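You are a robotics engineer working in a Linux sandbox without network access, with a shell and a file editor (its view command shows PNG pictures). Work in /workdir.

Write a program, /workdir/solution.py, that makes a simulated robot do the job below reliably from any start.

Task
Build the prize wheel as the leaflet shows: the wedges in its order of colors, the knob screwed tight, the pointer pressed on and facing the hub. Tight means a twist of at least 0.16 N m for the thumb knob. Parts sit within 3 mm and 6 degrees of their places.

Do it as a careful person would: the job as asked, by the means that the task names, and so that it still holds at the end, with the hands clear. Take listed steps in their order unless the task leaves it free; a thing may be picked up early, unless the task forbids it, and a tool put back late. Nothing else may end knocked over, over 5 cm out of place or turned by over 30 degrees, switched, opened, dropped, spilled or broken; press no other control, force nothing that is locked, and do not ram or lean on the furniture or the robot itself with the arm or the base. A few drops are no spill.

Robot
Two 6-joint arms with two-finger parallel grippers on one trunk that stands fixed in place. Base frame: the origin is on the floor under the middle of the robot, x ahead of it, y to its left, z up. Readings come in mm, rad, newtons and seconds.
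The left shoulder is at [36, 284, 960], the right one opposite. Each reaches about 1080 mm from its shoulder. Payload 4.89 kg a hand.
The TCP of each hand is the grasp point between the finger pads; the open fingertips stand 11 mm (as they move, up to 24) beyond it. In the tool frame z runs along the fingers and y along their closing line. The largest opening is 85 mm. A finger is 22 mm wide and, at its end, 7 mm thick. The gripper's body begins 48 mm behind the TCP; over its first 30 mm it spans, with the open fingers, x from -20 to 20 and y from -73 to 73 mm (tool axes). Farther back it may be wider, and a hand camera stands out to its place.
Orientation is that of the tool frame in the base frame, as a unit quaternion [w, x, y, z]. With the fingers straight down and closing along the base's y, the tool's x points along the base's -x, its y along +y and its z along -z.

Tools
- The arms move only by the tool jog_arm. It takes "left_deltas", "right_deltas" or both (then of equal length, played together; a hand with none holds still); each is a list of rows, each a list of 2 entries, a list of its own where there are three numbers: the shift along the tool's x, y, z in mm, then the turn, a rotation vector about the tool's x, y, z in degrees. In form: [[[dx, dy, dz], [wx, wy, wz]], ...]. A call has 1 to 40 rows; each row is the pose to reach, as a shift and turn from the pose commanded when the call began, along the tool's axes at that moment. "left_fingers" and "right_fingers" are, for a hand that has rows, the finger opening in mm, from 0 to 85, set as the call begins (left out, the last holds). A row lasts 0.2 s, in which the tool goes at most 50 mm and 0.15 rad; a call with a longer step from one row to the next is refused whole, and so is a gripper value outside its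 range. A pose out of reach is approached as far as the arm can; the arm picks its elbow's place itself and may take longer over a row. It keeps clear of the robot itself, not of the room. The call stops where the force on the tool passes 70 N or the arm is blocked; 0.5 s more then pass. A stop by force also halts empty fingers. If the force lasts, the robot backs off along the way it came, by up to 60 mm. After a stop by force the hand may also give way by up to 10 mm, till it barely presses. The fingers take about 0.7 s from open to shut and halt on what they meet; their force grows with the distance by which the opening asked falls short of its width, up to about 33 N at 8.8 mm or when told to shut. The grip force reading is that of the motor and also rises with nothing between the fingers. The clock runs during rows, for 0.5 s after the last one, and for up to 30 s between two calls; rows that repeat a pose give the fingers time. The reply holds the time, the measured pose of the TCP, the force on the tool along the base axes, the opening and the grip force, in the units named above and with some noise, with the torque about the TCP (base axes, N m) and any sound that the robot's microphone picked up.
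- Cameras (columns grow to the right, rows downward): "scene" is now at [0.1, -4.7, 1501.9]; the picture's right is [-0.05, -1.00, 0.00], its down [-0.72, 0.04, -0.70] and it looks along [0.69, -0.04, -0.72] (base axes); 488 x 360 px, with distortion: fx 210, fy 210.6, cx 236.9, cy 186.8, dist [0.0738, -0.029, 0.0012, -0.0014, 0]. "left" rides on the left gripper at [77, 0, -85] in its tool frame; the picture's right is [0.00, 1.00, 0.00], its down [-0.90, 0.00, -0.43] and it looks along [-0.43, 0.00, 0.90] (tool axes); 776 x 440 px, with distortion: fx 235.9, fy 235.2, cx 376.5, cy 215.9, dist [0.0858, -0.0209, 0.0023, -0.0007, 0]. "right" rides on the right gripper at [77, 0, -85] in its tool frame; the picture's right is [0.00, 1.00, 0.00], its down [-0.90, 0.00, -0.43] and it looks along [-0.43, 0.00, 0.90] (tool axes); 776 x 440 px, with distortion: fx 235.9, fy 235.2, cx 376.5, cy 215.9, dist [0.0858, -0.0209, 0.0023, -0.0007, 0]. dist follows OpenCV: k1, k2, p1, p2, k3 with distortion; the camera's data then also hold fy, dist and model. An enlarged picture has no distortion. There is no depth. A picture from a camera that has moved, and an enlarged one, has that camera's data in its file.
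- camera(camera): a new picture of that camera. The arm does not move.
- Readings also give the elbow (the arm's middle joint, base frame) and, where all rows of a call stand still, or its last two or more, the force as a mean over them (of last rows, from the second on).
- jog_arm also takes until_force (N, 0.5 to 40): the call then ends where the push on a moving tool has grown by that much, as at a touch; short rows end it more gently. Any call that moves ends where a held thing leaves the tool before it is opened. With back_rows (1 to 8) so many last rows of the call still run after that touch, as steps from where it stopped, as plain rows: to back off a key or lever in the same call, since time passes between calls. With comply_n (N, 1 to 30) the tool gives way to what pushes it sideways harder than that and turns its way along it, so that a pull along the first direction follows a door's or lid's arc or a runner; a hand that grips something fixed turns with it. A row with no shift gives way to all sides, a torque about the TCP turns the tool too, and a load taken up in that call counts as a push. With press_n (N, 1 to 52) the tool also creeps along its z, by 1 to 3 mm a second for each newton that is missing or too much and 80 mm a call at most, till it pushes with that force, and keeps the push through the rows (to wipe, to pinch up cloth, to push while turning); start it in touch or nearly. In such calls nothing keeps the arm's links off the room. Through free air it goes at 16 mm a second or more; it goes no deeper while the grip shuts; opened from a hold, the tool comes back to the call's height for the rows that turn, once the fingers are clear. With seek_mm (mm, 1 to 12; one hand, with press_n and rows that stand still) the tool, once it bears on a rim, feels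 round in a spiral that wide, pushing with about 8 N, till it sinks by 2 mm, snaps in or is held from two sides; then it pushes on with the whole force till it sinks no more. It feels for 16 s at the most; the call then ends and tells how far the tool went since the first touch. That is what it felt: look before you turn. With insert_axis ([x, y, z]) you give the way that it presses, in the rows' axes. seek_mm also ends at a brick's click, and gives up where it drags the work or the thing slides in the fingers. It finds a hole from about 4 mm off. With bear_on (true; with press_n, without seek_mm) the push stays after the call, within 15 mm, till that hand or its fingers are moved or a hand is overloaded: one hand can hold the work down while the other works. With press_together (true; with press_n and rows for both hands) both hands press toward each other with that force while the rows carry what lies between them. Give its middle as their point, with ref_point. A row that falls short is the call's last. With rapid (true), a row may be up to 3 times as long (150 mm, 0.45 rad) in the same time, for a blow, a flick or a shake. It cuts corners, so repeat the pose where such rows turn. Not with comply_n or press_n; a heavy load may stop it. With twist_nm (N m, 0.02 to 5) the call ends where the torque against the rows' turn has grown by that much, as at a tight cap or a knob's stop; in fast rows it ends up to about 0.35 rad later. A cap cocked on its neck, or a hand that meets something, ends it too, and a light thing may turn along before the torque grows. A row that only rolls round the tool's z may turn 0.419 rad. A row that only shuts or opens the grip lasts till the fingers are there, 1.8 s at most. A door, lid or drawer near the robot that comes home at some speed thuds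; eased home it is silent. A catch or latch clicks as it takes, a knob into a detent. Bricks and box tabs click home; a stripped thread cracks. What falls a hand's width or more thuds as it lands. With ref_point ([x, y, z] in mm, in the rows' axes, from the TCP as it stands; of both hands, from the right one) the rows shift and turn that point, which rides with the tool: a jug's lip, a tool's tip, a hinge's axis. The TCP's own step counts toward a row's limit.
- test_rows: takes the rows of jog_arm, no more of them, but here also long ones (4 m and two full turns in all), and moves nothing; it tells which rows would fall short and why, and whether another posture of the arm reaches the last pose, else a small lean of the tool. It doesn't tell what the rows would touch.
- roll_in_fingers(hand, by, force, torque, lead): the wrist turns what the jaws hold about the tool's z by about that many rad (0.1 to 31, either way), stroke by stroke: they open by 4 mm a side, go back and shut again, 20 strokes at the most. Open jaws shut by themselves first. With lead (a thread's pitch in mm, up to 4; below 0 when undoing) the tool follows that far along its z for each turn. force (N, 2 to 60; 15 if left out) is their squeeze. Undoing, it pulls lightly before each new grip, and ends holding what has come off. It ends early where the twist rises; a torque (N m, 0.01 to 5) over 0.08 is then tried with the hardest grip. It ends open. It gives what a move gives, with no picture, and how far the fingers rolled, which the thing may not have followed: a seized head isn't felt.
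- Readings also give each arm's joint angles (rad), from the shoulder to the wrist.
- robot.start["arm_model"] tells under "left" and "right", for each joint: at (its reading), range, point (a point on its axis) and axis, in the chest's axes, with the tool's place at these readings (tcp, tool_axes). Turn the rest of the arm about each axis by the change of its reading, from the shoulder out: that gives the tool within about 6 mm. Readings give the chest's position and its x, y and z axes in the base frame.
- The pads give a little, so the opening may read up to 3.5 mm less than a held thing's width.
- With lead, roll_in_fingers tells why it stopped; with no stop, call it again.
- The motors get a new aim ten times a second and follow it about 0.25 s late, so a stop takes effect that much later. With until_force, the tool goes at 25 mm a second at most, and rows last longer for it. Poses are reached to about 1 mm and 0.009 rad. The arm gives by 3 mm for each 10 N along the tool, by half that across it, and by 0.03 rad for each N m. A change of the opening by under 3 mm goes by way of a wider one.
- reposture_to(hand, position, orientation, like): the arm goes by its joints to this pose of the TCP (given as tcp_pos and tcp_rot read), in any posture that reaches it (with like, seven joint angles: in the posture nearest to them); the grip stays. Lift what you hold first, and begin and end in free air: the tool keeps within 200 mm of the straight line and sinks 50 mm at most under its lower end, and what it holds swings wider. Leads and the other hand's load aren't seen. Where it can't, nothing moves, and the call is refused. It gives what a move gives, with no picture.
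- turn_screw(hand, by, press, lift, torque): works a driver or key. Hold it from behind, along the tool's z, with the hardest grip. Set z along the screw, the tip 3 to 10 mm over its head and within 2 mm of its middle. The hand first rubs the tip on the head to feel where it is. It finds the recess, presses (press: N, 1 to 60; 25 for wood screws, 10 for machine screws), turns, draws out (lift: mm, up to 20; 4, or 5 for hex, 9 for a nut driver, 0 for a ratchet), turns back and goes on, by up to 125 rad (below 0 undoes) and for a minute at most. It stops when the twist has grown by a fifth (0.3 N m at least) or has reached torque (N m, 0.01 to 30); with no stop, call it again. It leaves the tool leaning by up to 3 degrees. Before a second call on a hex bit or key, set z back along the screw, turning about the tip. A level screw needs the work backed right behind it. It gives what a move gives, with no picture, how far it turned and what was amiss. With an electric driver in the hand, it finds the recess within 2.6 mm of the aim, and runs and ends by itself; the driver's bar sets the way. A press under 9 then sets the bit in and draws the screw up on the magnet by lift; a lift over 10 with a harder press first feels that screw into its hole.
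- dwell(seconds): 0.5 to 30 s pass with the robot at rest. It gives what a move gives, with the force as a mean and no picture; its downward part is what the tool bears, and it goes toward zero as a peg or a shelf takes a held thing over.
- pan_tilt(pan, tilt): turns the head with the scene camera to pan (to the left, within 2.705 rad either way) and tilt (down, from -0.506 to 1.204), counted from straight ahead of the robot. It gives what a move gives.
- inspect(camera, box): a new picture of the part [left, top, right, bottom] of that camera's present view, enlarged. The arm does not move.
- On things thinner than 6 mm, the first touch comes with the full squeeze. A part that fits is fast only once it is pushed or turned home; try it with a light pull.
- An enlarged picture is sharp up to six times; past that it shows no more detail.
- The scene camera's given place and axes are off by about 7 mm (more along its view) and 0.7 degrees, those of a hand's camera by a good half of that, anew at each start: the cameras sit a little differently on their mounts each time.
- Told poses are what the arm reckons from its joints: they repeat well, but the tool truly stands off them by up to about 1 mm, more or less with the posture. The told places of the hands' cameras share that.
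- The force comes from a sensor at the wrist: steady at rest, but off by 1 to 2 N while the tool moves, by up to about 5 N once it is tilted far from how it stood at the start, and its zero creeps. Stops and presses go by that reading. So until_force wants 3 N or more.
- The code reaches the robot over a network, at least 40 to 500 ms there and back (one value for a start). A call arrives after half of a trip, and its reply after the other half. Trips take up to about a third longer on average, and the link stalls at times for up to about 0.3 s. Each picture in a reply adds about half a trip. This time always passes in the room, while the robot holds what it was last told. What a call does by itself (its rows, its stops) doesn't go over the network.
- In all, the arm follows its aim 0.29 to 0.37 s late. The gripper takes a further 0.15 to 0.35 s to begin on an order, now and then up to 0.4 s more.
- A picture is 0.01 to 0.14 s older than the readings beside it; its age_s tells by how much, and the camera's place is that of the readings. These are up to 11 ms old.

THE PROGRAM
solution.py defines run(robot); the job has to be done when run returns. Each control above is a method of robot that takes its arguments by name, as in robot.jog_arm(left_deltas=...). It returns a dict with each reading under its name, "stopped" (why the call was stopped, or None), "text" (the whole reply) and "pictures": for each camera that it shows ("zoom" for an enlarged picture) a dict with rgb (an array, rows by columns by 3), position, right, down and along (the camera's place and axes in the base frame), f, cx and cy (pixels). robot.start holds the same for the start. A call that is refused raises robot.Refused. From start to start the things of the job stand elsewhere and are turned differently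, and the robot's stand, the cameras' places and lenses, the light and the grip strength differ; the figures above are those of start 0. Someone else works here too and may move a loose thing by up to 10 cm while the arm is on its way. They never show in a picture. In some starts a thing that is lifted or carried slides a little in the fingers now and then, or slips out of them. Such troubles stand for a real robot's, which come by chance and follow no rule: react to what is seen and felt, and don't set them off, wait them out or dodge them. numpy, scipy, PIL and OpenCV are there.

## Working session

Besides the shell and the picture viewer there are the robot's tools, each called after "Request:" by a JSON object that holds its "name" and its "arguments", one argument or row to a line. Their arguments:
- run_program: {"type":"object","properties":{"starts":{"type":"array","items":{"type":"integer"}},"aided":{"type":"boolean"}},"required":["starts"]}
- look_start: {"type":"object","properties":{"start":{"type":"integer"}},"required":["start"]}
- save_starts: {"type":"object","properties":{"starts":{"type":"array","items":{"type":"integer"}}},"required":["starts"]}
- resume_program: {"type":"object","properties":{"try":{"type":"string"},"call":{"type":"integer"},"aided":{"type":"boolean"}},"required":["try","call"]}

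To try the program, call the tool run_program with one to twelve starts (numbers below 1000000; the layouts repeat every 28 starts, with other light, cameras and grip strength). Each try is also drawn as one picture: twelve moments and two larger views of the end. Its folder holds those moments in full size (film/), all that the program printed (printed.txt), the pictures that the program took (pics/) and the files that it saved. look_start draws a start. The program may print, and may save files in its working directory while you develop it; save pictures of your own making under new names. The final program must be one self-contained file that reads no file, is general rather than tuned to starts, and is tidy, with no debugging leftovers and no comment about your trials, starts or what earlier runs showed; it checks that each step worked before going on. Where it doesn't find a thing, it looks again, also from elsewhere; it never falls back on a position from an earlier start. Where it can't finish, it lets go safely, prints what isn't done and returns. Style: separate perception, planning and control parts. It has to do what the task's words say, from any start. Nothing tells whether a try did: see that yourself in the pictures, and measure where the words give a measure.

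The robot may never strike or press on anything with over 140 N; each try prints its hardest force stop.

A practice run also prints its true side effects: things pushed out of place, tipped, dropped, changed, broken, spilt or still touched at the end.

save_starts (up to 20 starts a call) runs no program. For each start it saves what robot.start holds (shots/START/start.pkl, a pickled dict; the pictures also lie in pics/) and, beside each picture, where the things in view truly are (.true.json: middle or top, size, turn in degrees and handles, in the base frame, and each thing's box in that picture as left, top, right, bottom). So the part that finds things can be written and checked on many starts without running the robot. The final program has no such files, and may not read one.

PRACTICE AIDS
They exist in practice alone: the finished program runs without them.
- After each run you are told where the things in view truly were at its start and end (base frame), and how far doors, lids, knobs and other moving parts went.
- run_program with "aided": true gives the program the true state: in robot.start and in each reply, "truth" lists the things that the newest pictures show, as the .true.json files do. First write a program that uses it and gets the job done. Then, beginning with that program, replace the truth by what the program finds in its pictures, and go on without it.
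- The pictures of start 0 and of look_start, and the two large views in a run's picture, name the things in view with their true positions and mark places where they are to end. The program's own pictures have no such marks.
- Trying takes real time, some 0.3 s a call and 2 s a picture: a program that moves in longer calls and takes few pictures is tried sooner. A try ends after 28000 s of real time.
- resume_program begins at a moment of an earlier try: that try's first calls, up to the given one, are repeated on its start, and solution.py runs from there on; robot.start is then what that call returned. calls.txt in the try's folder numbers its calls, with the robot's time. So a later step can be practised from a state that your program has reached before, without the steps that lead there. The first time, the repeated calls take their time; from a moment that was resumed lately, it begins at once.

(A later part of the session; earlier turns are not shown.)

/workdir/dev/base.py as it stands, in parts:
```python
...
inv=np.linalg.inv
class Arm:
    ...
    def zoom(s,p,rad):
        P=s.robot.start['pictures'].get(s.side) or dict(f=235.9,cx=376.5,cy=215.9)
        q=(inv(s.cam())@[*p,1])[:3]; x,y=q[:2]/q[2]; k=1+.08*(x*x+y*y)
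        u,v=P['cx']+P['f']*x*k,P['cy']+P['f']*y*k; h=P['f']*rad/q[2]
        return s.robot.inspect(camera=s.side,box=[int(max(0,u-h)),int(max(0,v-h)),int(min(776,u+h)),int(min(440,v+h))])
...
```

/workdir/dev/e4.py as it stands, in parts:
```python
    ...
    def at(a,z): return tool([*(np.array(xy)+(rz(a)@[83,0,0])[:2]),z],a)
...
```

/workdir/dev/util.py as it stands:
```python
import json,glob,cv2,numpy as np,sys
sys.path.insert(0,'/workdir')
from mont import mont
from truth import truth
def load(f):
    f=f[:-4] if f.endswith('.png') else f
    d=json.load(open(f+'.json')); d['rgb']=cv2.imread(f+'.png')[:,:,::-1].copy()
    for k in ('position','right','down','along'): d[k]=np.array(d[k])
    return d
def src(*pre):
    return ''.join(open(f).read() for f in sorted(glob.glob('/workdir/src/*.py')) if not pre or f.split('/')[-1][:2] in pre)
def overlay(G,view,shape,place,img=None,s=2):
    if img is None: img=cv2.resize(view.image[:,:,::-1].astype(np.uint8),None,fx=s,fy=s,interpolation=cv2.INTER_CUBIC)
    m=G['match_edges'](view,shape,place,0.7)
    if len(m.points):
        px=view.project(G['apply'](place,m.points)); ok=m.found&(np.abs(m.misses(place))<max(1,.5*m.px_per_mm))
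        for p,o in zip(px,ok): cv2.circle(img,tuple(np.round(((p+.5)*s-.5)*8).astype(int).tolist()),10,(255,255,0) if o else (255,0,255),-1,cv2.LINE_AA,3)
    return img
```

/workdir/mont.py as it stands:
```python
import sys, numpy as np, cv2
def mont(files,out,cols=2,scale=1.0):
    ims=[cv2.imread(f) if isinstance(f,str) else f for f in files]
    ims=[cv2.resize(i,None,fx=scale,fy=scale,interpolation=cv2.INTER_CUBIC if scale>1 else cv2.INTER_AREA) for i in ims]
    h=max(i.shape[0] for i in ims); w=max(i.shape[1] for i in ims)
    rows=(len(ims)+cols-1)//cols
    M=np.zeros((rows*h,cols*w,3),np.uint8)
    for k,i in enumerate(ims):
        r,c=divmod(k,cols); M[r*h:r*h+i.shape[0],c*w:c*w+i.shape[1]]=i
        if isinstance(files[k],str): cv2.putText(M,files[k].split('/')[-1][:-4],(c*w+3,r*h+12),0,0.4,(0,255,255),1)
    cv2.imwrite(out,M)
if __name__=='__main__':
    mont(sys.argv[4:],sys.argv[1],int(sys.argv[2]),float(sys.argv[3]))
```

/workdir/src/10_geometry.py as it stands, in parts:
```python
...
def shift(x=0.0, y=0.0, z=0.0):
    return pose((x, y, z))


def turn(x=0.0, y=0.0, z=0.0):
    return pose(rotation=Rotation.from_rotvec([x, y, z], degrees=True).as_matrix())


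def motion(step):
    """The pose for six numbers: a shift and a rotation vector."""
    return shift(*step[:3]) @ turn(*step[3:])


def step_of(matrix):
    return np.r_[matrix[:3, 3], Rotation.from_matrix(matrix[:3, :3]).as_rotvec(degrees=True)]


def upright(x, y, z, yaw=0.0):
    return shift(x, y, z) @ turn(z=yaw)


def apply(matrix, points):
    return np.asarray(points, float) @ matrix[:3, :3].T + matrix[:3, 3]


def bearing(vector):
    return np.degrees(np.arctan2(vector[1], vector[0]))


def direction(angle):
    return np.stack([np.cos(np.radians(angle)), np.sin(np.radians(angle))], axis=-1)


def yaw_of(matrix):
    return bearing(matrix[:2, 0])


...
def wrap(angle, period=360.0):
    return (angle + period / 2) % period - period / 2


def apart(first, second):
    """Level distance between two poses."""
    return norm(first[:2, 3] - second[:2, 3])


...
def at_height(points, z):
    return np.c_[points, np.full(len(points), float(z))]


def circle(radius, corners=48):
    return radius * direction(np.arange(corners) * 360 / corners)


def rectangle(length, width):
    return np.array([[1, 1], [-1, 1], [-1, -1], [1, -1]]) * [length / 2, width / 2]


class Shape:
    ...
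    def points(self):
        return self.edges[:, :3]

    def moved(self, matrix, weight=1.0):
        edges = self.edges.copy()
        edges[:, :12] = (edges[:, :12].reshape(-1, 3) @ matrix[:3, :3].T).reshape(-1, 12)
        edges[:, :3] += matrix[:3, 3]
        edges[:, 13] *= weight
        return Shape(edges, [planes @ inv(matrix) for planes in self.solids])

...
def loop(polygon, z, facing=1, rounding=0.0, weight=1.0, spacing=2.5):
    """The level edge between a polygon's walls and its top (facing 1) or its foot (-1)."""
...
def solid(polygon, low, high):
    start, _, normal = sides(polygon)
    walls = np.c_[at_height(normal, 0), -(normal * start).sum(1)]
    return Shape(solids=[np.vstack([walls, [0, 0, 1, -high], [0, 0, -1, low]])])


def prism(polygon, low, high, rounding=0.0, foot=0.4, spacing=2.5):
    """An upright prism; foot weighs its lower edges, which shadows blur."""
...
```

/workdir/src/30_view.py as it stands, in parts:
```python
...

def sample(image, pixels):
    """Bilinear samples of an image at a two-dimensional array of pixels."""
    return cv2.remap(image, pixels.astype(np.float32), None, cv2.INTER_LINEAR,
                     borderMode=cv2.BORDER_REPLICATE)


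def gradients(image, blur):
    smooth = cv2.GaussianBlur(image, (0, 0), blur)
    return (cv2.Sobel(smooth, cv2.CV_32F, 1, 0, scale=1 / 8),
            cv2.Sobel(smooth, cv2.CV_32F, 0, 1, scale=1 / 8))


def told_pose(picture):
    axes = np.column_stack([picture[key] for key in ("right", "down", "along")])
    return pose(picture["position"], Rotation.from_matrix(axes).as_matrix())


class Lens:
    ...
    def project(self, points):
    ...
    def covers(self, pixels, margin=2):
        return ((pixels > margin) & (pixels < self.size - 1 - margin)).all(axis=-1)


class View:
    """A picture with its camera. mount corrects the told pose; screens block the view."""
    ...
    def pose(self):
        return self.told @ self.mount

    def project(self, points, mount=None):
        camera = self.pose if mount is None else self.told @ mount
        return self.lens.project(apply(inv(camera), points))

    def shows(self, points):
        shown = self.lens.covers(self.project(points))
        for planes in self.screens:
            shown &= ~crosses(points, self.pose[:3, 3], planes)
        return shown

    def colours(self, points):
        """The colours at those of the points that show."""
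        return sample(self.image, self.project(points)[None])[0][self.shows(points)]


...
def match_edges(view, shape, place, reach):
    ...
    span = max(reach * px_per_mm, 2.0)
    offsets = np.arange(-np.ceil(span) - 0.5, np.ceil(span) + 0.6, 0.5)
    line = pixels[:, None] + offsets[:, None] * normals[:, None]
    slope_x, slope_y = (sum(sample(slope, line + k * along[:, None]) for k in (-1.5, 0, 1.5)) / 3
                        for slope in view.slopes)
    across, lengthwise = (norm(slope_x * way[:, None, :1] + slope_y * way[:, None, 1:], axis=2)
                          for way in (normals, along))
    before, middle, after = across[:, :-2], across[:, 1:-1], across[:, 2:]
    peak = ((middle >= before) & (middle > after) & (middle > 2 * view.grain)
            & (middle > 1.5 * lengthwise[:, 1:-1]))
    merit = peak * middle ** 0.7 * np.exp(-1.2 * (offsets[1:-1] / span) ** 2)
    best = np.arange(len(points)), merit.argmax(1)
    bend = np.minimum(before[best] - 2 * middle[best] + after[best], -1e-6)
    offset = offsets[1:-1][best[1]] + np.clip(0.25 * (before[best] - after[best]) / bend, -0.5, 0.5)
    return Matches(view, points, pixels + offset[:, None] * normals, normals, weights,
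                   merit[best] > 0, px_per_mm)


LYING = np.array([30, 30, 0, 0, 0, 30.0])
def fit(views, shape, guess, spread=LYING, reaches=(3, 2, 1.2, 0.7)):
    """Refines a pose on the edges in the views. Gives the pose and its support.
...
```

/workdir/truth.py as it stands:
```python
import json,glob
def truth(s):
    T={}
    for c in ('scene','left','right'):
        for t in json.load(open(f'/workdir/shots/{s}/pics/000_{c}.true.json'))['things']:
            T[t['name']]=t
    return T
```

Request:
{"name": "resume_program", "arguments": {
  "try": "runs/008_start0",
  "call": 61,
  "aided": true
}}

```text
start 0: the program ran to its end; ended at 302 s after 35 calls; force stops 0; side effects: none; picture: runs/009_start0/film.png
truly, at the start (base frame, mm): wheel stand middle [756.0, -58.0, 778.0], turned -87.0 degrees; glide collar middle [572.0, -61.0, 745.0], turned 168.0 degrees; ribbed disc middle [779.0, 229.0, 754.0], turned -91.0 degrees; red wedge middle [733.0, -395.0, 753.0], turned 3.0 degrees; white wedge middle [583.0, -232.0, 753.0], turned -179.0 degrees; blue wedge middle [854.0, -386.0, 753.0], turned 100.0 degrees; yellow wedge middle [612.0, -478.0, 753.0], turned 8.0 degrees; purple wedge middle [722.0, -260.0, 753.0], turned 19.0 degrees; green wedge middle [844.0, -263.0, 753.0], turned 153.0 degrees; black wedge middle [630.0, -386.0, 753.0], turned 1.0 degrees; orange wedge middle [840.0, -559.0, 753.0], turned 52.0 degrees; hub cover middle [711.0, 428.0, 749.0], turned 4.0 degrees; thumb knob middle [644.0, 448.0, 753.0], turned -105.0 degrees; arrow pointer middle [583.0, 182.0, 766.0], turned 7.0 degrees
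truly, at the end (base frame, mm): wheel stand middle [756.0, -58.0, 778.0], turned -87.0 degrees; ribbed disc middle [755.0, -37.0, 784.0], turned -47.0 degrees; red wedge middle [733.0, -395.0, 753.0], turned 3.0 degrees; white wedge middle [583.0, -232.0, 753.0], turned -179.0 degrees; blue wedge middle [854.0, -386.0, 753.0], turned 100.0 degrees; yellow wedge middle [814.0, -38.0, 789.0], turned -1.0 degrees; purple wedge middle [722.0, -260.0, 753.0], turned 19.0 degrees; green wedge middle [844.0, -263.0, 753.0], turned 153.0 degrees; black wedge middle [630.0, -386.0, 753.0], turned 1.0 degrees; orange wedge middle [840.0, -559.0, 753.0], turned 52.0 degrees; hub cover middle [755.0, -38.0, 794.0], turned 48.0 degrees; thumb knob middle [755.0, -38.0, 818.0], turned -106.0 degrees; leaflet middle [1071.0, -66.0, 873.0], turned -105.0 degrees
 gap 31.8 5.6 []
fast t 257.2 [755.6, -37.4, 838.5] [-0.001, 0.969, 0.246, -0.001] F [-0.5, 0.3, 0.0] M [0.02, -0.05, -0.09] gap 31.8 6.4 ['stopped in row 8 (left hand): the torque grew by the amount asked; the']
b {'thumb knob': ([755.0, -38.0, 818.0], -83.0, 0), 'wheel stand': ([756.0, -58.0, 778.0], -87.0, 0), 'ribbed disc': ([755.0, -38.0, 784.0], -90.0, 0), 'yellow wedge': ([796.0, -80.0, 789.0], -45.0, 0)}
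open t 259.0 [755.5, -37.4, 838.6] [-0.001, 0.969, 0.249, -0.001] F [-0.2, 0.2, -0.3] M [-0.04, -0.02, 0.01] gap 39.9 0.1 []
firm t 260.4 [755.5, -37.4, 838.7] [-0.001, 0.969, 0.249, -0.001] F [-0.3, 0.2, 0.2] M [-0.03, -0.01, -0.02] gap 31.5 32.9 []
c {'thumb knob': ([755.0, -38.0, 818.0], -83.0, 0), 'wheel stand': ([756.0, -58.0, 778.0], -87.0, 0), 'ribbed disc': ([755.0, -38.0, 784.0], -90.0, 0), 'yellow wedge': ([796.0, -80.0, 789.0], -45.0, 0)}
0 [-0.08, -0.07, 0.15] 31.8 None
1 [-0.01, 0.03, 0.18] 31.8 None
2 [-0.02, 0.01, 0.21] 31.8 None
3 [0.02, -0.02, 0.27] 31.8 None
4 [0.03, -0.01, 0.31] 31.5 None
5 [-0.04, -0.04, 0.5] 31.5 None
6 [-0.07, 0.01, 0.6] 31.8 None
7 [-0.07, 0.0, 0.57] 31.5 None
8 [-0.07, 0.0, 0.59] 31.5 None
9 [0.05, -0.01, 0.73] 31.5 None
10 [-0.1, 0.04, 0.57] 31.8 None
11 [-0.07, 0.0, 0.53] 31.8 None
12 [-0.07, -0.02, 0.5] 31.8 None
13 [-0.05, -0.02, 0.5] 31.8 None
d {'thumb knob': ([755.0, -38.0, 818.0], -106.0, 0), 'wheel stand': ([756.0, -58.0, 778.0], -87.0, 0), 'ribbed disc': ([755.0, -38.0, 784.0], -90.0, 0), 'yellow wedge': ([796.0, -80.0, 789.0], -45.0, 0)}
open t 284.1 [754.6, -38.7, 838.5] [-0.002, 0.985, -0.171, -0.002] F [-0.2, 0.2, -0.2] M [-0.03, -0.01, 0.01] gap 44.8 0.0 []
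e {'thumb knob': ([755.0, -38.0, 818.0], -106.0, 0), 'wheel stand': ([756.0, -58.0, 778.0], -87.0, 0), 'ribbed disc': ([755.0, -38.0, 784.0], -90.0, 0), 'yellow wedge': ([796.0, -80.0, 789.0], -45.0, 0)}
peg t 295.9 [815.5, -97.2, 811.7] [-0.003, 0.385, 0.923, 0.001] F [-0.3, 0.0, -0.2] M [0.0, -0.04, 0.02] gap 14.0 0.1 []
spun t 298.4 [838.4, -37.6, 811.1] [0.001, 0.0, 1.0, -0.002] F [-0.4, -0.2, -0.4] M [-0.01, -0.05, 0.02] gap 14.0 0.0 []
f {'thumb knob': ([755.0, -38.0, 818.0], -106.0, 0), 'wheel stand': ([756.0, -58.0, 778.0], -87.0, 0), 'ribbed disc': ([755.0, -37.0, 784.0], -47.0, 0), 'yellow wedge': ([814.0, -38.0, 789.0], -1.0, 0)}
g {'thumb knob': ([755.0, -38.0, 818.0], -106.0, 0), 'wheel stand': ([756.0, -58.0, 778.0], -87.0, 0), 'ribbed disc': ([755.0, -37.0, 784.0], -47.0, 0), 'yellow wedge': ([814.0, -38.0, 789.0], -1.0, 0)}
```

```bash
cd /workdir; cat > src/20_kit.py <<'E'
# ======================================================================
# The kit. A part's origin lies on its underside, below the place where it is gripped.
# ======================================================================

TABLE_Z = 740.0
BOARD_TOP, AXLE_SHOULDER, AXLE_TOP = 20.0, 64.5, 75.7
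POST_X, POST_TOP = 124.0, 40.0
POCKET_FLOOR, RIB_TOP, PEG_CIRCLE = 6.0, 10.0, 83.0
SECTOR = 45.0
THREAD_PITCH = 1.25

TABLE_COLOUR = (170, 195, 175)
WEDGE_COLOURS = {
    "red": (205, 55, 50), "orange": (235, 125, 40), "yellow": (240, 205, 50),
    "green": (45, 150, 70), "blue": (40, 90, 190), "purple": (125, 60, 175),
    "white": (235, 235, 230), "black": (45, 45, 48),
}


@dataclass(eq=False)
class Kind:
    """What is known of one sort of part."""
    shape: Shape
    plan: Shape             # level edges by which it is searched for
    footprint: np.ndarray
    period: float           # the turn after which it looks the same; 0 if round
    faces: tuple = ()       # patches of points that show its colour
    width: float = 0.0      # between the fingers
    tip_height: float = 0.0  # of the fingertips when it is gripped
    entry: float = 0.0      # how far it slides from first touch to its seat

    @property
    def height(self):
        return self.shape.points[:, 2].max()

    @property
    def radius(self):
        return norm(self.footprint, axis=1).max()

    @property
    def corners(self):
        return np.vstack([at_height(self.footprint, z) for z in (0, self.height)])


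def hole(radius, z, weight=1.0):
    return loop(circle(radius, 24)[::-1], z, weight=weight)


def make_stand():
    board = rectangle(250, 210) + [20, 0]
    axle = (loop(circle(3, 24), AXLE_TOP) + loop(circle(6, 24), AXLE_SHOULDER - 0.9)
            + solid(circle(4, 12), AXLE_SHOULDER, AXLE_TOP - 1)
            + solid(circle(6, 12), BOARD_TOP, AXLE_SHOULDER - 1))
    post = rectangle(11.3, 11.3) + [POST_X, 0]
    shape = (prism(board, 0, BOARD_TOP, rounding=2.5, spacing=6) + axle
             + loop(post, POST_TOP, spacing=1.5) + solid(post, BOARD_TOP, POST_TOP))
    return Kind(shape, loop(board, BOARD_TOP - 1), board, 360)


def make_collar():
    rim = circle(25)
    shape = prism(rim, 0.8, 9.2) + hole(6.35, 9.2)
    return Kind(shape, loop(rim, 9.2) + hole(6.5, 9.2), circle(25, 16), 0,
                (at_height(circle(16), 10),), width=50, tip_height=1.5, entry=AXLE_TOP - BOARD_TOP)


def make_disc():
    rib = loop(rectangle(66, 2.9) + [58, 0], RIB_TOP, spacing=4)
    rib.edges = rib.edges[np.abs(rib.edges[:, 3]) > 0.5]
    plan = loop(circle(100, 96), RIB_TOP, spacing=9) + loop(circle(95, 96)[::-1], RIB_TOP, spacing=9)
    for k in range(8):
        plan += rib.moved(turn(z=SECTOR * (k + 0.5)))
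    hub = loop(circle(20), 27) + solid(circle(20, 24), POCKET_FLOOR, 27) + hole(6.2, 28, 0.5)
    return Kind(plan + hub + solid(circle(100, 32), 0, RIB_TOP), plan, circle(100, 24), SECTOR,
                width=40, tip_height=13, entry=AXLE_TOP - BOARD_TOP - 10)


def make_wedge():
    arc = 94.4 * direction(np.linspace(-21.2, 21.2, 9))
    plate = np.vstack([[[22.7, 7.1], [22.7, -7.1]], arc]) - [PEG_CIRCLE, 0]
    shape = prism(plate, 0, 8, spacing=2) + prism(circle(5.4, 16), 8, 26, rounding=1, foot=0.1)
    blank = np.vstack([r * direction(np.array([-17, -13, 13, 17])) for r in range(56, 91, 5)])
    peg = np.vstack([at_height(circle(1.5, 6), z) for z in (12, 14, 16)])
    return Kind(shape, loop(plate, 8), plate, 360, (at_height(blank - [PEG_CIRCLE, 0], 8), peg),
                width=12, tip_height=10, entry=RIB_TOP - POCKET_FLOOR)


def make_cover():
    shape = prism(circle(29), 0, 16.3) + loop(circle(27.3), 18, weight=0.5) + hole(6.33, 18)
    return Kind(shape, loop(circle(28.5), 17.5) + hole(6.33, 17.5), circle(29, 16), 0,
                (at_height(circle(18), 18),), width=58, tip_height=4, entry=AXLE_TOP - 45)


def make_knob():
    angles = np.arange(64) * 360 / 64
    lobes = direction(angles) * (15.9 + 0.8 * np.cos(np.radians(8 * angles)))[:, None]
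    shape = (loop(lobes, 25.6, 1, 1.0) + loop(lobes, 12, -1, 1.0, 0.6)
             + solid(circle(15, 16), 12, 25))
    return Kind(shape, loop(lobes, 22), circle(17, 16), SECTOR, (at_height(circle(8), 26),),
                width=32, tip_height=11, entry=AXLE_TOP - AXLE_SHOULDER)


def make_pointer():
    nose = np.array([[-12, 10.7], [-45.7, 0], [-12, -10.7]])
    outline = np.vstack([nose, [[12, -12], [12, 12]]])
    beak = prism(nose, 46.7, 51.7, foot=1.0)
    beak.edges = beak.edges[beak.edges[:, 0] < -12.5]
    shape = prism(rectangle(24, 24), 0, 52, rounding=1.5, foot=0.8) + beak
    return Kind(shape, loop(outline, 51.5), outline, 360, (at_height(circle(7), 52),),
                width=24, tip_height=30, entry=POST_TOP - BOARD_TOP)


STAND, COLLAR, DISC, WEDGE = make_stand(), make_collar(), make_disc(), make_wedge()
COVER, KNOB, POINTER = make_cover(), make_knob(), make_pointer()

# Where the parts belong, in the stand's frame.
SEATS = {COLLAR: shift(z=BOARD_TOP), DISC: shift(z=BOARD_TOP + 10), COVER: shift(z=45),
         KNOB: shift(z=AXLE_SHOULDER), POINTER: shift(POST_X, 0, BOARD_TOP)}


@dataclass(eq=False)
class Part:
    name: str
    kind: Kind
    colour: tuple = None
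    place: np.ndarray = None
    fitted: bool = False


E
sed -i 's/^def sample(image, pixels):/PIXEL_CENTRE = 0.5\n\n\ndef sample(image, pixels):/' src/30_view.py
cat > src/40_find.py <<'E'
def edge_field(view, centre, half, z, cell):
    """The view laid onto a level plane, as edge directions of about unit strength.

    The angles are doubled, so that it doesn't matter which side of an edge is brighter.
    """
    steps = np.arange(-half, half + cell, cell)
    grid = np.stack(np.meshgrid(centre[0] + steps, centre[1] + steps, [z]), axis=-1)[:, :, 0]
    pixels = view.project(grid)
    px_per_cell = cell * view.lens.focal[0] / norm([*centre, z] - view.pose[:3, 3])
    flat = sample(cv2.GaussianBlur(view.image, (0, 0), max(0.3, 0.4 * px_per_cell)), pixels)
    dx, dy = gradients(flat, 0.8)
    xx, yy, xy = (dx * dx).sum(2), (dy * dy).sum(2), (dx * dy).sum(2)
    floor = (1.5 + 0.02 * cv2.blur(flat.mean(2), (15, 15))) ** 2
    field = np.dstack([xx - yy, 2 * xy]) * (view.lens.covers(pixels) / (xx + yy + floor))[..., None]
    return grid, cv2.GaussianBlur(field.astype(np.float32), (0, 0), 0.6)


def outline_hits(view, kind, centre, reach, z, yaws, count):
    """The poses within reach of the centre at which a kind's plan best matches the view."""
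    cell = float(np.clip(kind.radius / 40, 1.0, 1.6 if kind is DISC else 3.0))
    size = int(kind.radius / cell) + 2
    grid, field = edge_field(view, centre, reach + size * cell, z + kind.plan.points[0, 2], cell)
    best = best_yaw = -1.0
    for yaw in yaws:
        edges = kind.plan.moved(turn(z=yaw)).edges
        column, row = np.round(edges[:, :2].T / cell).astype(int) + size
        pattern = np.zeros((2 * size + 1, 2 * size + 1, 2), np.float32)
        np.add.at(pattern, (row, column), direction(2 * bearing(edges[:, 6:8].T)) / len(edges))
        score = cv2.matchTemplate(field, pattern, cv2.TM_CCORR)
        best_yaw, best = np.where(score > best, yaw, best_yaw), np.maximum(score, best)
    hits = []
    while len(hits) < count and best.max() > 0.2:
        row, column = np.unravel_index(best.argmax(), best.shape)
        hits.append(upright(*grid[row + size, column + size, :2], z, best_yaw[row, column]))
        cv2.circle(best, (int(column), int(row)), max(size // 2, 8), -1.0, -1)
    return hits


@dataclass
class Sighting:
    place: np.ndarray
    support: float
    view: View


def search(view, kind, centre, reach, z=TABLE_Z, count=3, spread=LYING):
    """Sightings of a kind of part near a place, the best first."""
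    step = np.clip(240 / kind.radius, 2, 9)
    yaws = np.arange(0, max(kind.period, 1), step)
    hits = outline_hits(view, kind, centre, reach, z, yaws, count)
    if kind is STAND:
        hits += [hit @ upright(2 * kind.footprint[:, 0].mean(), 0, 0, 180) for hit in hits]
    found = [Sighting(*fit([view], kind.shape, hit, spread), view) for hit in hits]
    return sorted(found, key=lambda sighting: -sighting.support)


E
cat > dev/t1.py <<'E'
from util import *
import time,pickle
exec(src('10','20','30','40'))
np.set_printoptions(precision=2,suppress=True,linewidth=160)
K={'stand':(STAND,-20),'collar':(COLLAR,0),'disc':(DISC,0),'wedge':(WEDGE,24.5),'cover':(COVER,0),'knob':(KNOB,0),'pointer':(POINTER,17)}
def tplace(t): return upright(*t['centre'][:2],740,t['yaw'])@shift(K[t['name'].split()[1]][1])
if __name__=='__main__':
  for s in (14,18,20,3):
    V=[View(load(f)) for f in sorted(glob.glob(f'/workdir/runs/008_start{s}/pics/*zoom.png'))[:3]]
    T=truth(s)
    for k,(kind,_) in K.items():
        t0=time.time(); out=[]
        for v,y in zip(V,(440,0,-440)):
            for g in search(v,kind,(830,y),330,count=12 if k=='wedge' else 1 if k in('stand','disc') else 4,spread=[30,30,5,0,0,30]):
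                n,t=min(T.items(),key=lambda a:apart(tplace(a[1]),g.place)); d=apart(tplace(t),g.place)
                ok=k in n and d<35 and (kind.period!=360 or abs(wrap(yaw_of(g.place)-t['yaw']))<10)
                out.append((round(g.support,2),ok,n.split()[k!='wedge'] if d<60 else '-'))
        out.sort(reverse=True)
        print(s,k,'%.1fs'%(time.time()-t0),'TRUE',' '.join('%.2f'%o[0] for o in out if o[1]),len({o[2] for o in out if o[1]}),'| FALSE',' '.join('%.2f:%s'%(o[0],o[2]) for o in [o for o in out if not o[1]][:3]))
E
cd dev; python3 t1.py
```

```text
14 stand 2.9s TRUE 0.84 1 | FALSE 0.69:stand 0.38:wedge 0.34:-
14 collar 0.6s TRUE 0.95 0.91 1 | FALSE 0.79:cover 0.57:wedge 0.56:-
14 disc 0.8s TRUE 0.70 0.68 1 | FALSE 0.23:-
14 wedge 8.5s TRUE 0.94 0.94 0.94 0.92 0.92 0.90 0.90 0.89 0.88 0.83 0.82 0.81 8 | FALSE 0.81:- 0.77:- 0.77:-
14 cover 1.0s TRUE 0.97 0.39 1 | FALSE 0.52:collar 0.48:collar 0.46:-
14 knob 1.4s TRUE 0.81 0.81 1 | FALSE 0.77:- 0.57:- 0.54:-
14 pointer 7.3s TRUE 0.76 1 | FALSE 0.56:wedge 0.52:wedge 0.51:-
18 stand 4.0s TRUE 0.82 1 | FALSE 0.69:stand 0.38:- 0.32:wedge
18 collar 0.8s TRUE 0.95 0.91 0.32 1 | FALSE 0.54:cover 0.45:- 0.44:wedge
18 disc 1.1s TRUE 0.69 1 | FALSE 0.22:wedge 0.21:-
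18 wedge 8.7s TRUE 0.94 0.93 0.92 0.92 0.92 0.91 0.91 0.89 0.86 0.80 0.80 8 | FALSE 0.80:- 0.76:- 0.74:-
18 cover 0.9s TRUE 0.98 0.27 1 | FALSE 0.53:collar 0.49:- 0.48:collar
18 knob 1.3s TRUE 0.89 1 | FALSE 0.59:wedge 0.59:pointer 0.59:knob
18 pointer 7.1s TRUE 0.89 1 | FALSE 0.59:- 0.52:- 0.51:-
20 stand 4.1s TRUE  0 | FALSE 0.51:stand 0.50:stand 0.42:-
20 collar 0.7s TRUE 0.92 0.92 1 | FALSE 0.55:wedge 0.51:cover 0.44:wedge
20 disc 1.0s TRUE 0.68 0.65 1 | FALSE 
20 wedge 8.8s TRUE 0.95 0.94 1 | FALSE 0.92:blue 0.91:green 0.89:red
20 cover 0.8s TRUE 0.98 0.97 0.32 0.28 1 | FALSE 0.58:collar 0.55:- 0.52:-
20 knob 1.3s TRUE 0.89 1 | FALSE 0.75:- 0.68:wedge 0.56:disc
20 pointer 6.8s TRUE 0.82 1 | FALSE 0.48:wedge 0.48:- 0.44:wedge
3 stand 3.8s TRUE 0.84 1 | FALSE 0.72:stand 0.39:wedge 0.35:wedge
3 collar 0.7s TRUE 0.91 1 | FALSE 0.54:cover 0.49:wedge 0.47:wedge
3 disc 1.1s TRUE 0.77 0.62 1 | FALSE 0.27:-
3 wedge 8.2s TRUE 0.95 0.93 0.92 0.92 0.89 0.84 0.82 0.79 0.79 0.76 0.70 8 | FALSE 0.75:- 0.72:- 0.71:-
3 cover 0.8s TRUE 0.95 0.34 1 | FALSE 0.53:- 0.48:- 0.47:wedge
3 knob 1.3s TRUE 0.86 0.82 0.34 1 | FALSE 0.75:- 0.71:- 0.69:-
3 pointer 7.0s TRUE 0.80 0.77 1 | FALSE 0.54:- 0.49:- 0.47:-
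```

```bash
cd /workdir; ls runs/009_start0/film | head -20; python3 -c "
import cv2
i=cv2.imread('runs/009_start0/film.png'); print(i.shape); cv2.imwrite('pics/a.png',i)"
```

```text
00_0s.png
01_11s.png
02_23s.png
03_40s.png
04_52s.png
05_65s.png
06_76s.png
07_90s.png
08_100s.png
09_247s.png
10_275s.png
11_302s.png
(1000, 1280, 3)
```

View /workdir/pics/a.png

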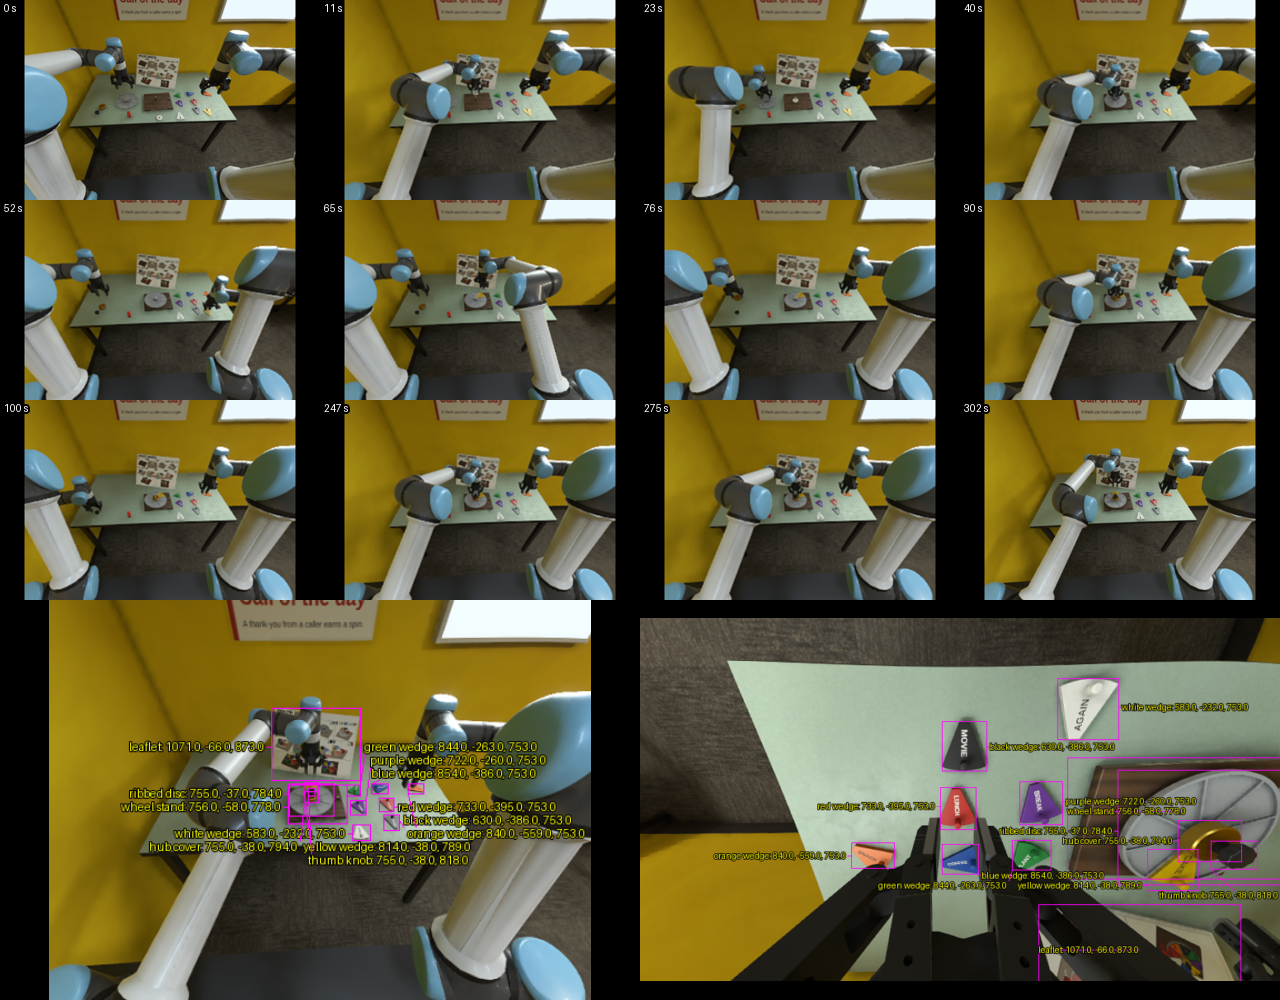

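```bash
cd /workdir; python3 - <<'E'
import re
p='src/30_view.py'; s=open(p).read()
s=s.replace("""    peak = ((middle >= before) & (middle > after) & (middle > 2 * view.grain)
            & (middle > 1.5 * lengthwise[:, 1:-1]))""","""    peak = ((middle >= before) & (middle > after) & (middle > 2.5 * view.grain)
            & (middle > 2 * lengthwise[:, 1:-1]))""")
open(p,'w').write(s)
p='src/40_find.py'; s=open(p).read()
s=s.replace("""        hits.append(upright(*grid[row + size, column + size, :2], z, best_yaw[row, column]))
""","""        place = upright(*grid[row + size, column + size, :2], z, best_yaw[row, column])
        hits.append((place, float(best[row, column])))
""")
s=s.replace("""    view: View


def search""","""    view: View
    clarity: float = 1.0

    @property
    def merit(self):
        return self.support * self.clarity


def search""")
s=s.replace("""        hits += [hit @ upright(2 * kind.footprint[:, 0].mean(), 0, 0, 180) for hit in hits]
    found = [Sighting(*fit([view], kind.shape, hit, spread), view) for hit in hits]
    return sorted(found, key=lambda sighting: -sighting.support)""","""        half_turn = upright(2 * kind.footprint[:, 0].mean(), 0, 0, 180)
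        hits += [(place @ half_turn, clarity) for place, clarity in hits]
    found = [Sighting(*fit([view], kind.shape, place, spread), view, clarity)
             for place, clarity in hits]
    return sorted(found, key=lambda sighting: -sighting.merit)""")
open(p,'w').write(s)
E
cat > dev/t2.py <<'E'
from t1 import *
import os
cv2.setNumThreads(1)
def one(job):
    s,f,cen=job; T=truth(s); v=View(load(f)); rows=[]
    for k,(kind,_) in K.items():
        for g in search(v,kind,cen,330,count=10 if k=='wedge' else 1 if k in('stand','disc') else 3,spread=[30,30,15,1.5,1.5,30]):
            n,t=min(T.items(),key=lambda a:apart(tplace(a[1]),g.place)); d=apart(tplace(t),g.place)
            ok=k in n and d<50 and (kind.period!=360 or abs(wrap(yaw_of(g.place)-t['yaw']))<10)
            col=[np.median(v.colours(apply(g.place,p)),0) for p in kind.faces if len(v.colours(apply(g.place,p)))]
            ring=v.colours(apply(g.place,at_height(circle(kind.radius+25),0)))
            rows.append(dict(s=s,f=f,k=k,n=n,ok=ok,d=d,sup=g.support,cl=g.clarity,col=col,ring=np.median(ring,0),place=g.place,vis=v.shows(apply(g.place,kind.corners)).mean()))
    return rows
if __name__=='__main__':
    jobs=[(s,f,(830,y)) for s in (14,18,20,3) for f,y in zip(sorted(glob.glob(f'/workdir/runs/008_start{s}/pics/*zoom.png')),(440,0,-440))]
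    for s in sorted(map(int,os.listdir('/workdir/shots'))):
        for c in ('left','right'):
            f=f'/workdir/shots/{s}/pics/000_{c}.png'; jobs.append((s,f,(780,load(f)['position'][1])))
    from multiprocessing import Pool
    rows=sum(Pool(2).map(one,jobs),[]); pickle.dump(rows,open('rows.pkl','wb'))
E
cat > dev/t3.py <<'E'
from t1 import *
rows=pickle.load(open('rows.pkl','rb'))
for k in K:
  for zoom in (1,0):
    R=[r for r in rows if r['k']==k and ('zoom' in r['f'])==zoom]
    t=np.array([(r['sup'],r['cl'],r['sup']*r['cl']) for r in R if r['ok'] and r['vis']==1]); f=sorted([(round(r['sup']*r['cl'],2),round(r['sup'],2),r['n'].split()[1] if r['d']<60 else '-') for r in R if not r['ok']])[::-1][:4]
    print(k,zoom,len(t),'p10',np.percentile(t,10,0),'med',np.median(t,0),'false',' '.join('%.2f/%.2f:%s'%x for x in f))
for n in sorted({r['n'] for r in rows if r['col'] and r['ok']}):
    R=[r for r in rows if r['n']==n and r['ok'] and r['sup']>.7 and r['vis']==1]
    for j in range(len(R[0]['col'])):
        c=np.array([r['col'][j]/r['ring']*TABLE_COLOUR for r in R]); print(n,j,len(c),np.percentile(c,[3,50,97],0).round().astype(int).tolist())
E
cd dev; export OMP_NUM_THREADS=1 OPENBLAS_NUM_THREADS=1; time python3 t2.py 2>&1 | tail -3; python3 t3.py
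```

```text
stand 1 4 p10 [0.71 0.77 0.57] med [0.85 0.81 0.68] false 0.65/0.72:stand 0.59/0.77:stand 0.53/0.68:stand 0.47/0.56:stand
stand 0 46 p10 [0.35 0.57 0.18] med [0.53 0.67 0.36] false 0.59/0.67:stand 0.55/0.70:stand 0.54/0.69:stand 0.41/0.59:stand
collar 1 7 p10 [0.65 0.7  0.54] med [0.91 0.95 0.87] false 0.68/0.77:cover 0.49/0.61:cover 0.47/0.59:cover 0.42/0.53:cover
collar 0 45 p10 [0.3  0.44 0.13] med [0.9  0.95 0.85] false 0.68/0.76:cover 0.67/0.78:cover 0.63/0.82:cover 0.62/0.79:cover
disc 1 4 p10 [0.63 0.67 0.43] med [0.69 0.69 0.49] false 0.05/0.24:- 0.05/0.22:- 0.04/0.18:wedge 0.03/0.14:-
disc 0 33 p10 [0.34 0.3  0.11] med [0.48 0.45 0.21] false 0.07/0.24:- 0.06/0.26:- 0.06/0.22:- 0.06/0.21:wedge
wedge 1 40 p10 [0.8  0.69 0.59] med [0.9  0.81 0.71] false 0.63/0.81:- 0.61/0.81:- 0.60/0.82:- 0.59/0.79:-
wedge 0 253 p10 [0.65 0.69 0.46] med [0.79 0.84 0.67] false 0.66/0.88:- 0.65/0.85:- 0.64/0.82:- 0.62/0.80:-
cover 1 9 p10 [0.27 0.42 0.12] med [0.94 0.88 0.83] false 0.26/0.53:collar 0.26/0.51:collar 0.25/0.50:collar 0.24/0.46:collar
cover 0 39 p10 [0.33 0.39 0.12] med [0.87 0.87 0.78] false 0.41/0.55:collar 0.38/0.56:collar 0.37/0.57:collar 0.37/0.57:collar
knob 1 7 p10 [0.58 0.45 0.26] med [0.8  0.76 0.63] false 0.34/0.63:wedge 0.32/0.66:- 0.31/0.64:- 0.30/0.68:-
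knob 0 32 p10 [0.3  0.48 0.13] med [0.89 0.73 0.61] false 0.32/0.67:disc 0.30/0.60:disc 0.28/0.61:pointer 0.28/0.56:wedge
pointer 1 4 p10 [0.77 0.75 0.6 ] med [0.79 0.77 0.64] false 0.44/0.57:- 0.42/0.55:wedge 0.40/0.53:- 0.39/0.52:-
pointer 0 24 p10 [0.76 0.72 0.58] med [0.81 0.79 0.63] false 0.46/0.64:- 0.45/0.59:wedge 0.44/0.59:wedge 0.44/0.57:wedge
arrow pointer 0 28 [[212, 61, 37], [228, 66, 48], [252, 87, 67]]
black wedge 0 34 [[49, 50, 50], [65, 67, 67], [153, 167, 166]]
black wedge 1 34 [[15, 17, 14], [28, 31, 28], [60, 62, 65]]
blue wedge 0 31 [[53, 94, 172], [60, 104, 191], [127, 162, 219]]
blue wedge 1 31 [[15, 41, 82], [25, 51, 102], [35, 69, 144]]
glide collar 0 42 [[213, 215, 209], [253, 257, 241], [267, 273, 261]]
green wedge 0 25 [[55, 150, 78], [64, 161, 86], [113, 269, 166]]
green wedge 1 25 [[16, 66, 25], [29, 95, 44], [41, 152, 74]]
hub cover 0 31 [[124, 80, 0], [139, 93, 6], [233, 202, 88]]
orange wedge 0 24 [[185, 125, 47], [228, 147, 91], [242, 186, 157]]
orange wedge 1 24 [[105, 41, 3], [128, 57, 13], [174, 88, 34]]
purple wedge 0 34 [[112, 69, 156], [123, 78, 173], [185, 178, 220]]
purple wedge 1 34 [[45, 28, 62], [65, 39, 101], [103, 57, 146]]
red wedge 0 32 [[172, 58, 50], [201, 79, 71], [211, 124, 121]]
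red wedge 1 32 [[91, 19, 13], [110, 28, 22], [149, 39, 34]]
thumb knob 0 31 [[50, 46, 35], [58, 56, 44], [65, 62, 60]]
white wedge 0 47 [[196, 205, 193], [256, 259, 253], [446, 574, 579]]
white wedge 1 47 [[120, 125, 106], [181, 186, 174], [298, 376, 383]]
yellow wedge 0 24 [[195, 204, 50], [232, 217, 127], [245, 229, 166]]
yellow wedge 1 24 [[100, 83, 1], [154, 133, 33], [241, 216, 76]]
real	5m4.209s
user	9m34.043s
sys	0m7.304s
```

```bash
cd /workdir/dev; cat > t4.py <<'E'
from t1 import *
P='/workdir/runs/006_start0/pics/'; T=truth(0); ML=motion([-0.35,1.45-.3,-8.44-.6,-0.37,-0.2,-0.09])
st=pickle.load(open('/workdir/shots/0/start.pkl','rb')); q=st['left_tcp_rot']
B=inv(pose(st['left_tcp_pos'],Rotation.from_quat([*q[1:],q[0]]).as_matrix()))@told_pose(st['pictures']['left'])
def fingertip(gap): return 24.3-57.15*(1-np.sqrt(1-((gap/2-5.4)/57.15)**2))
def hand_solids(gap):
    tip=fingertip(gap); s=solid(rectangle(42,150),-80,tip-38)
    for side in (1,-1): s+=solid(rectangle(25,16)+[0,side*(gap/2+7)],-40,tip+1)
    return s
ims=[]
for f,g in (('095_left',85),('101_left',12.2)):
    p=load(P+f); v=View(p,ML,hand_solids(g).moved(told_pose(p)@inv(B)).solids); img=None
    for n,t in T.items():
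        kind=K[n.split()[1]][0]
        if v.shows(apply(tplace(t),kind.corners)).mean()>.4:
            pl,s=fit([v],kind.shape,tplace(t),[30,30,30,0,0,30]); img=overlay(globals(),v,kind.shape,pl,img,s=1)
            if g==85: print(n,step_of(inv(tplace(t))@pl),round(s,2))
    gr=np.stack(np.meshgrid(np.linspace(-1.6,1.6,120),np.linspace(-.9,.9,70),[1]),-1).reshape(-1,3)*400; W=apply(v.pose,gr)
    for u in v.project(W)[~v.shows(W)]: cv2.circle(img,tuple(u.astype(int).tolist()),1,(0,0,255),-1)
    ims.append(img)
mont(ims,'/workdir/pics/a.png',2,1.2)
# leaflet corners, hand-picked in two pictures
for f,px,sc in (('003_start0/pics/001_zoom',[(82,482),(638,558),(708,115),(108,54),(487,473)],1.7),('008_start14/pics/006_zoom',[(1436-1392,323),(1763-1392,322),(1770-1392,72),(1423-1392,74),(1674-1392,285)],.95)):
    v=View(load('/workdir/runs/'+f))
    def res(x):
        M=upright(x[0],x[1],740,x[2])@turn(y=x[3]); w,h=x[4:6]
        return (v.project(apply(M,[[0,w/2,0],[0,-w/2,0],[0,-w/2,h],[0,w/2,h],[0,x[6],x[7]]]))-np.array(px)/sc).ravel()
    r=least_squares(res,[1050,0,0,15,420,280,-100,45]); print(r.x,np.abs(r.fun).max())
E
python3 t4.py
```

```text
glide collar [ 1.02 -1.04 -0.48  0.    0.    0.48] 0.98
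blue wedge [-1.92 -1.18 -2.56  0.    0.   -0.42] 0.8
purple wedge [ 0.51  0.05 -1.19  0.    0.   -0.51] 0.96
green wedge [-0.38 -1.39 -1.38  0.    0.   -0.13] 0.91
arrow pointer [-0.3   4.8  -1.6   0.    0.    3.35] 0.83
[983.13 -46.54 -15.84  29.85 419.49 299.98 -94.01  46.16] 0.5903007833990017
[1049.78   80.58    1.36   29.3   412.58  296.44  -93.29   46.51] 0.6098862881272993
```

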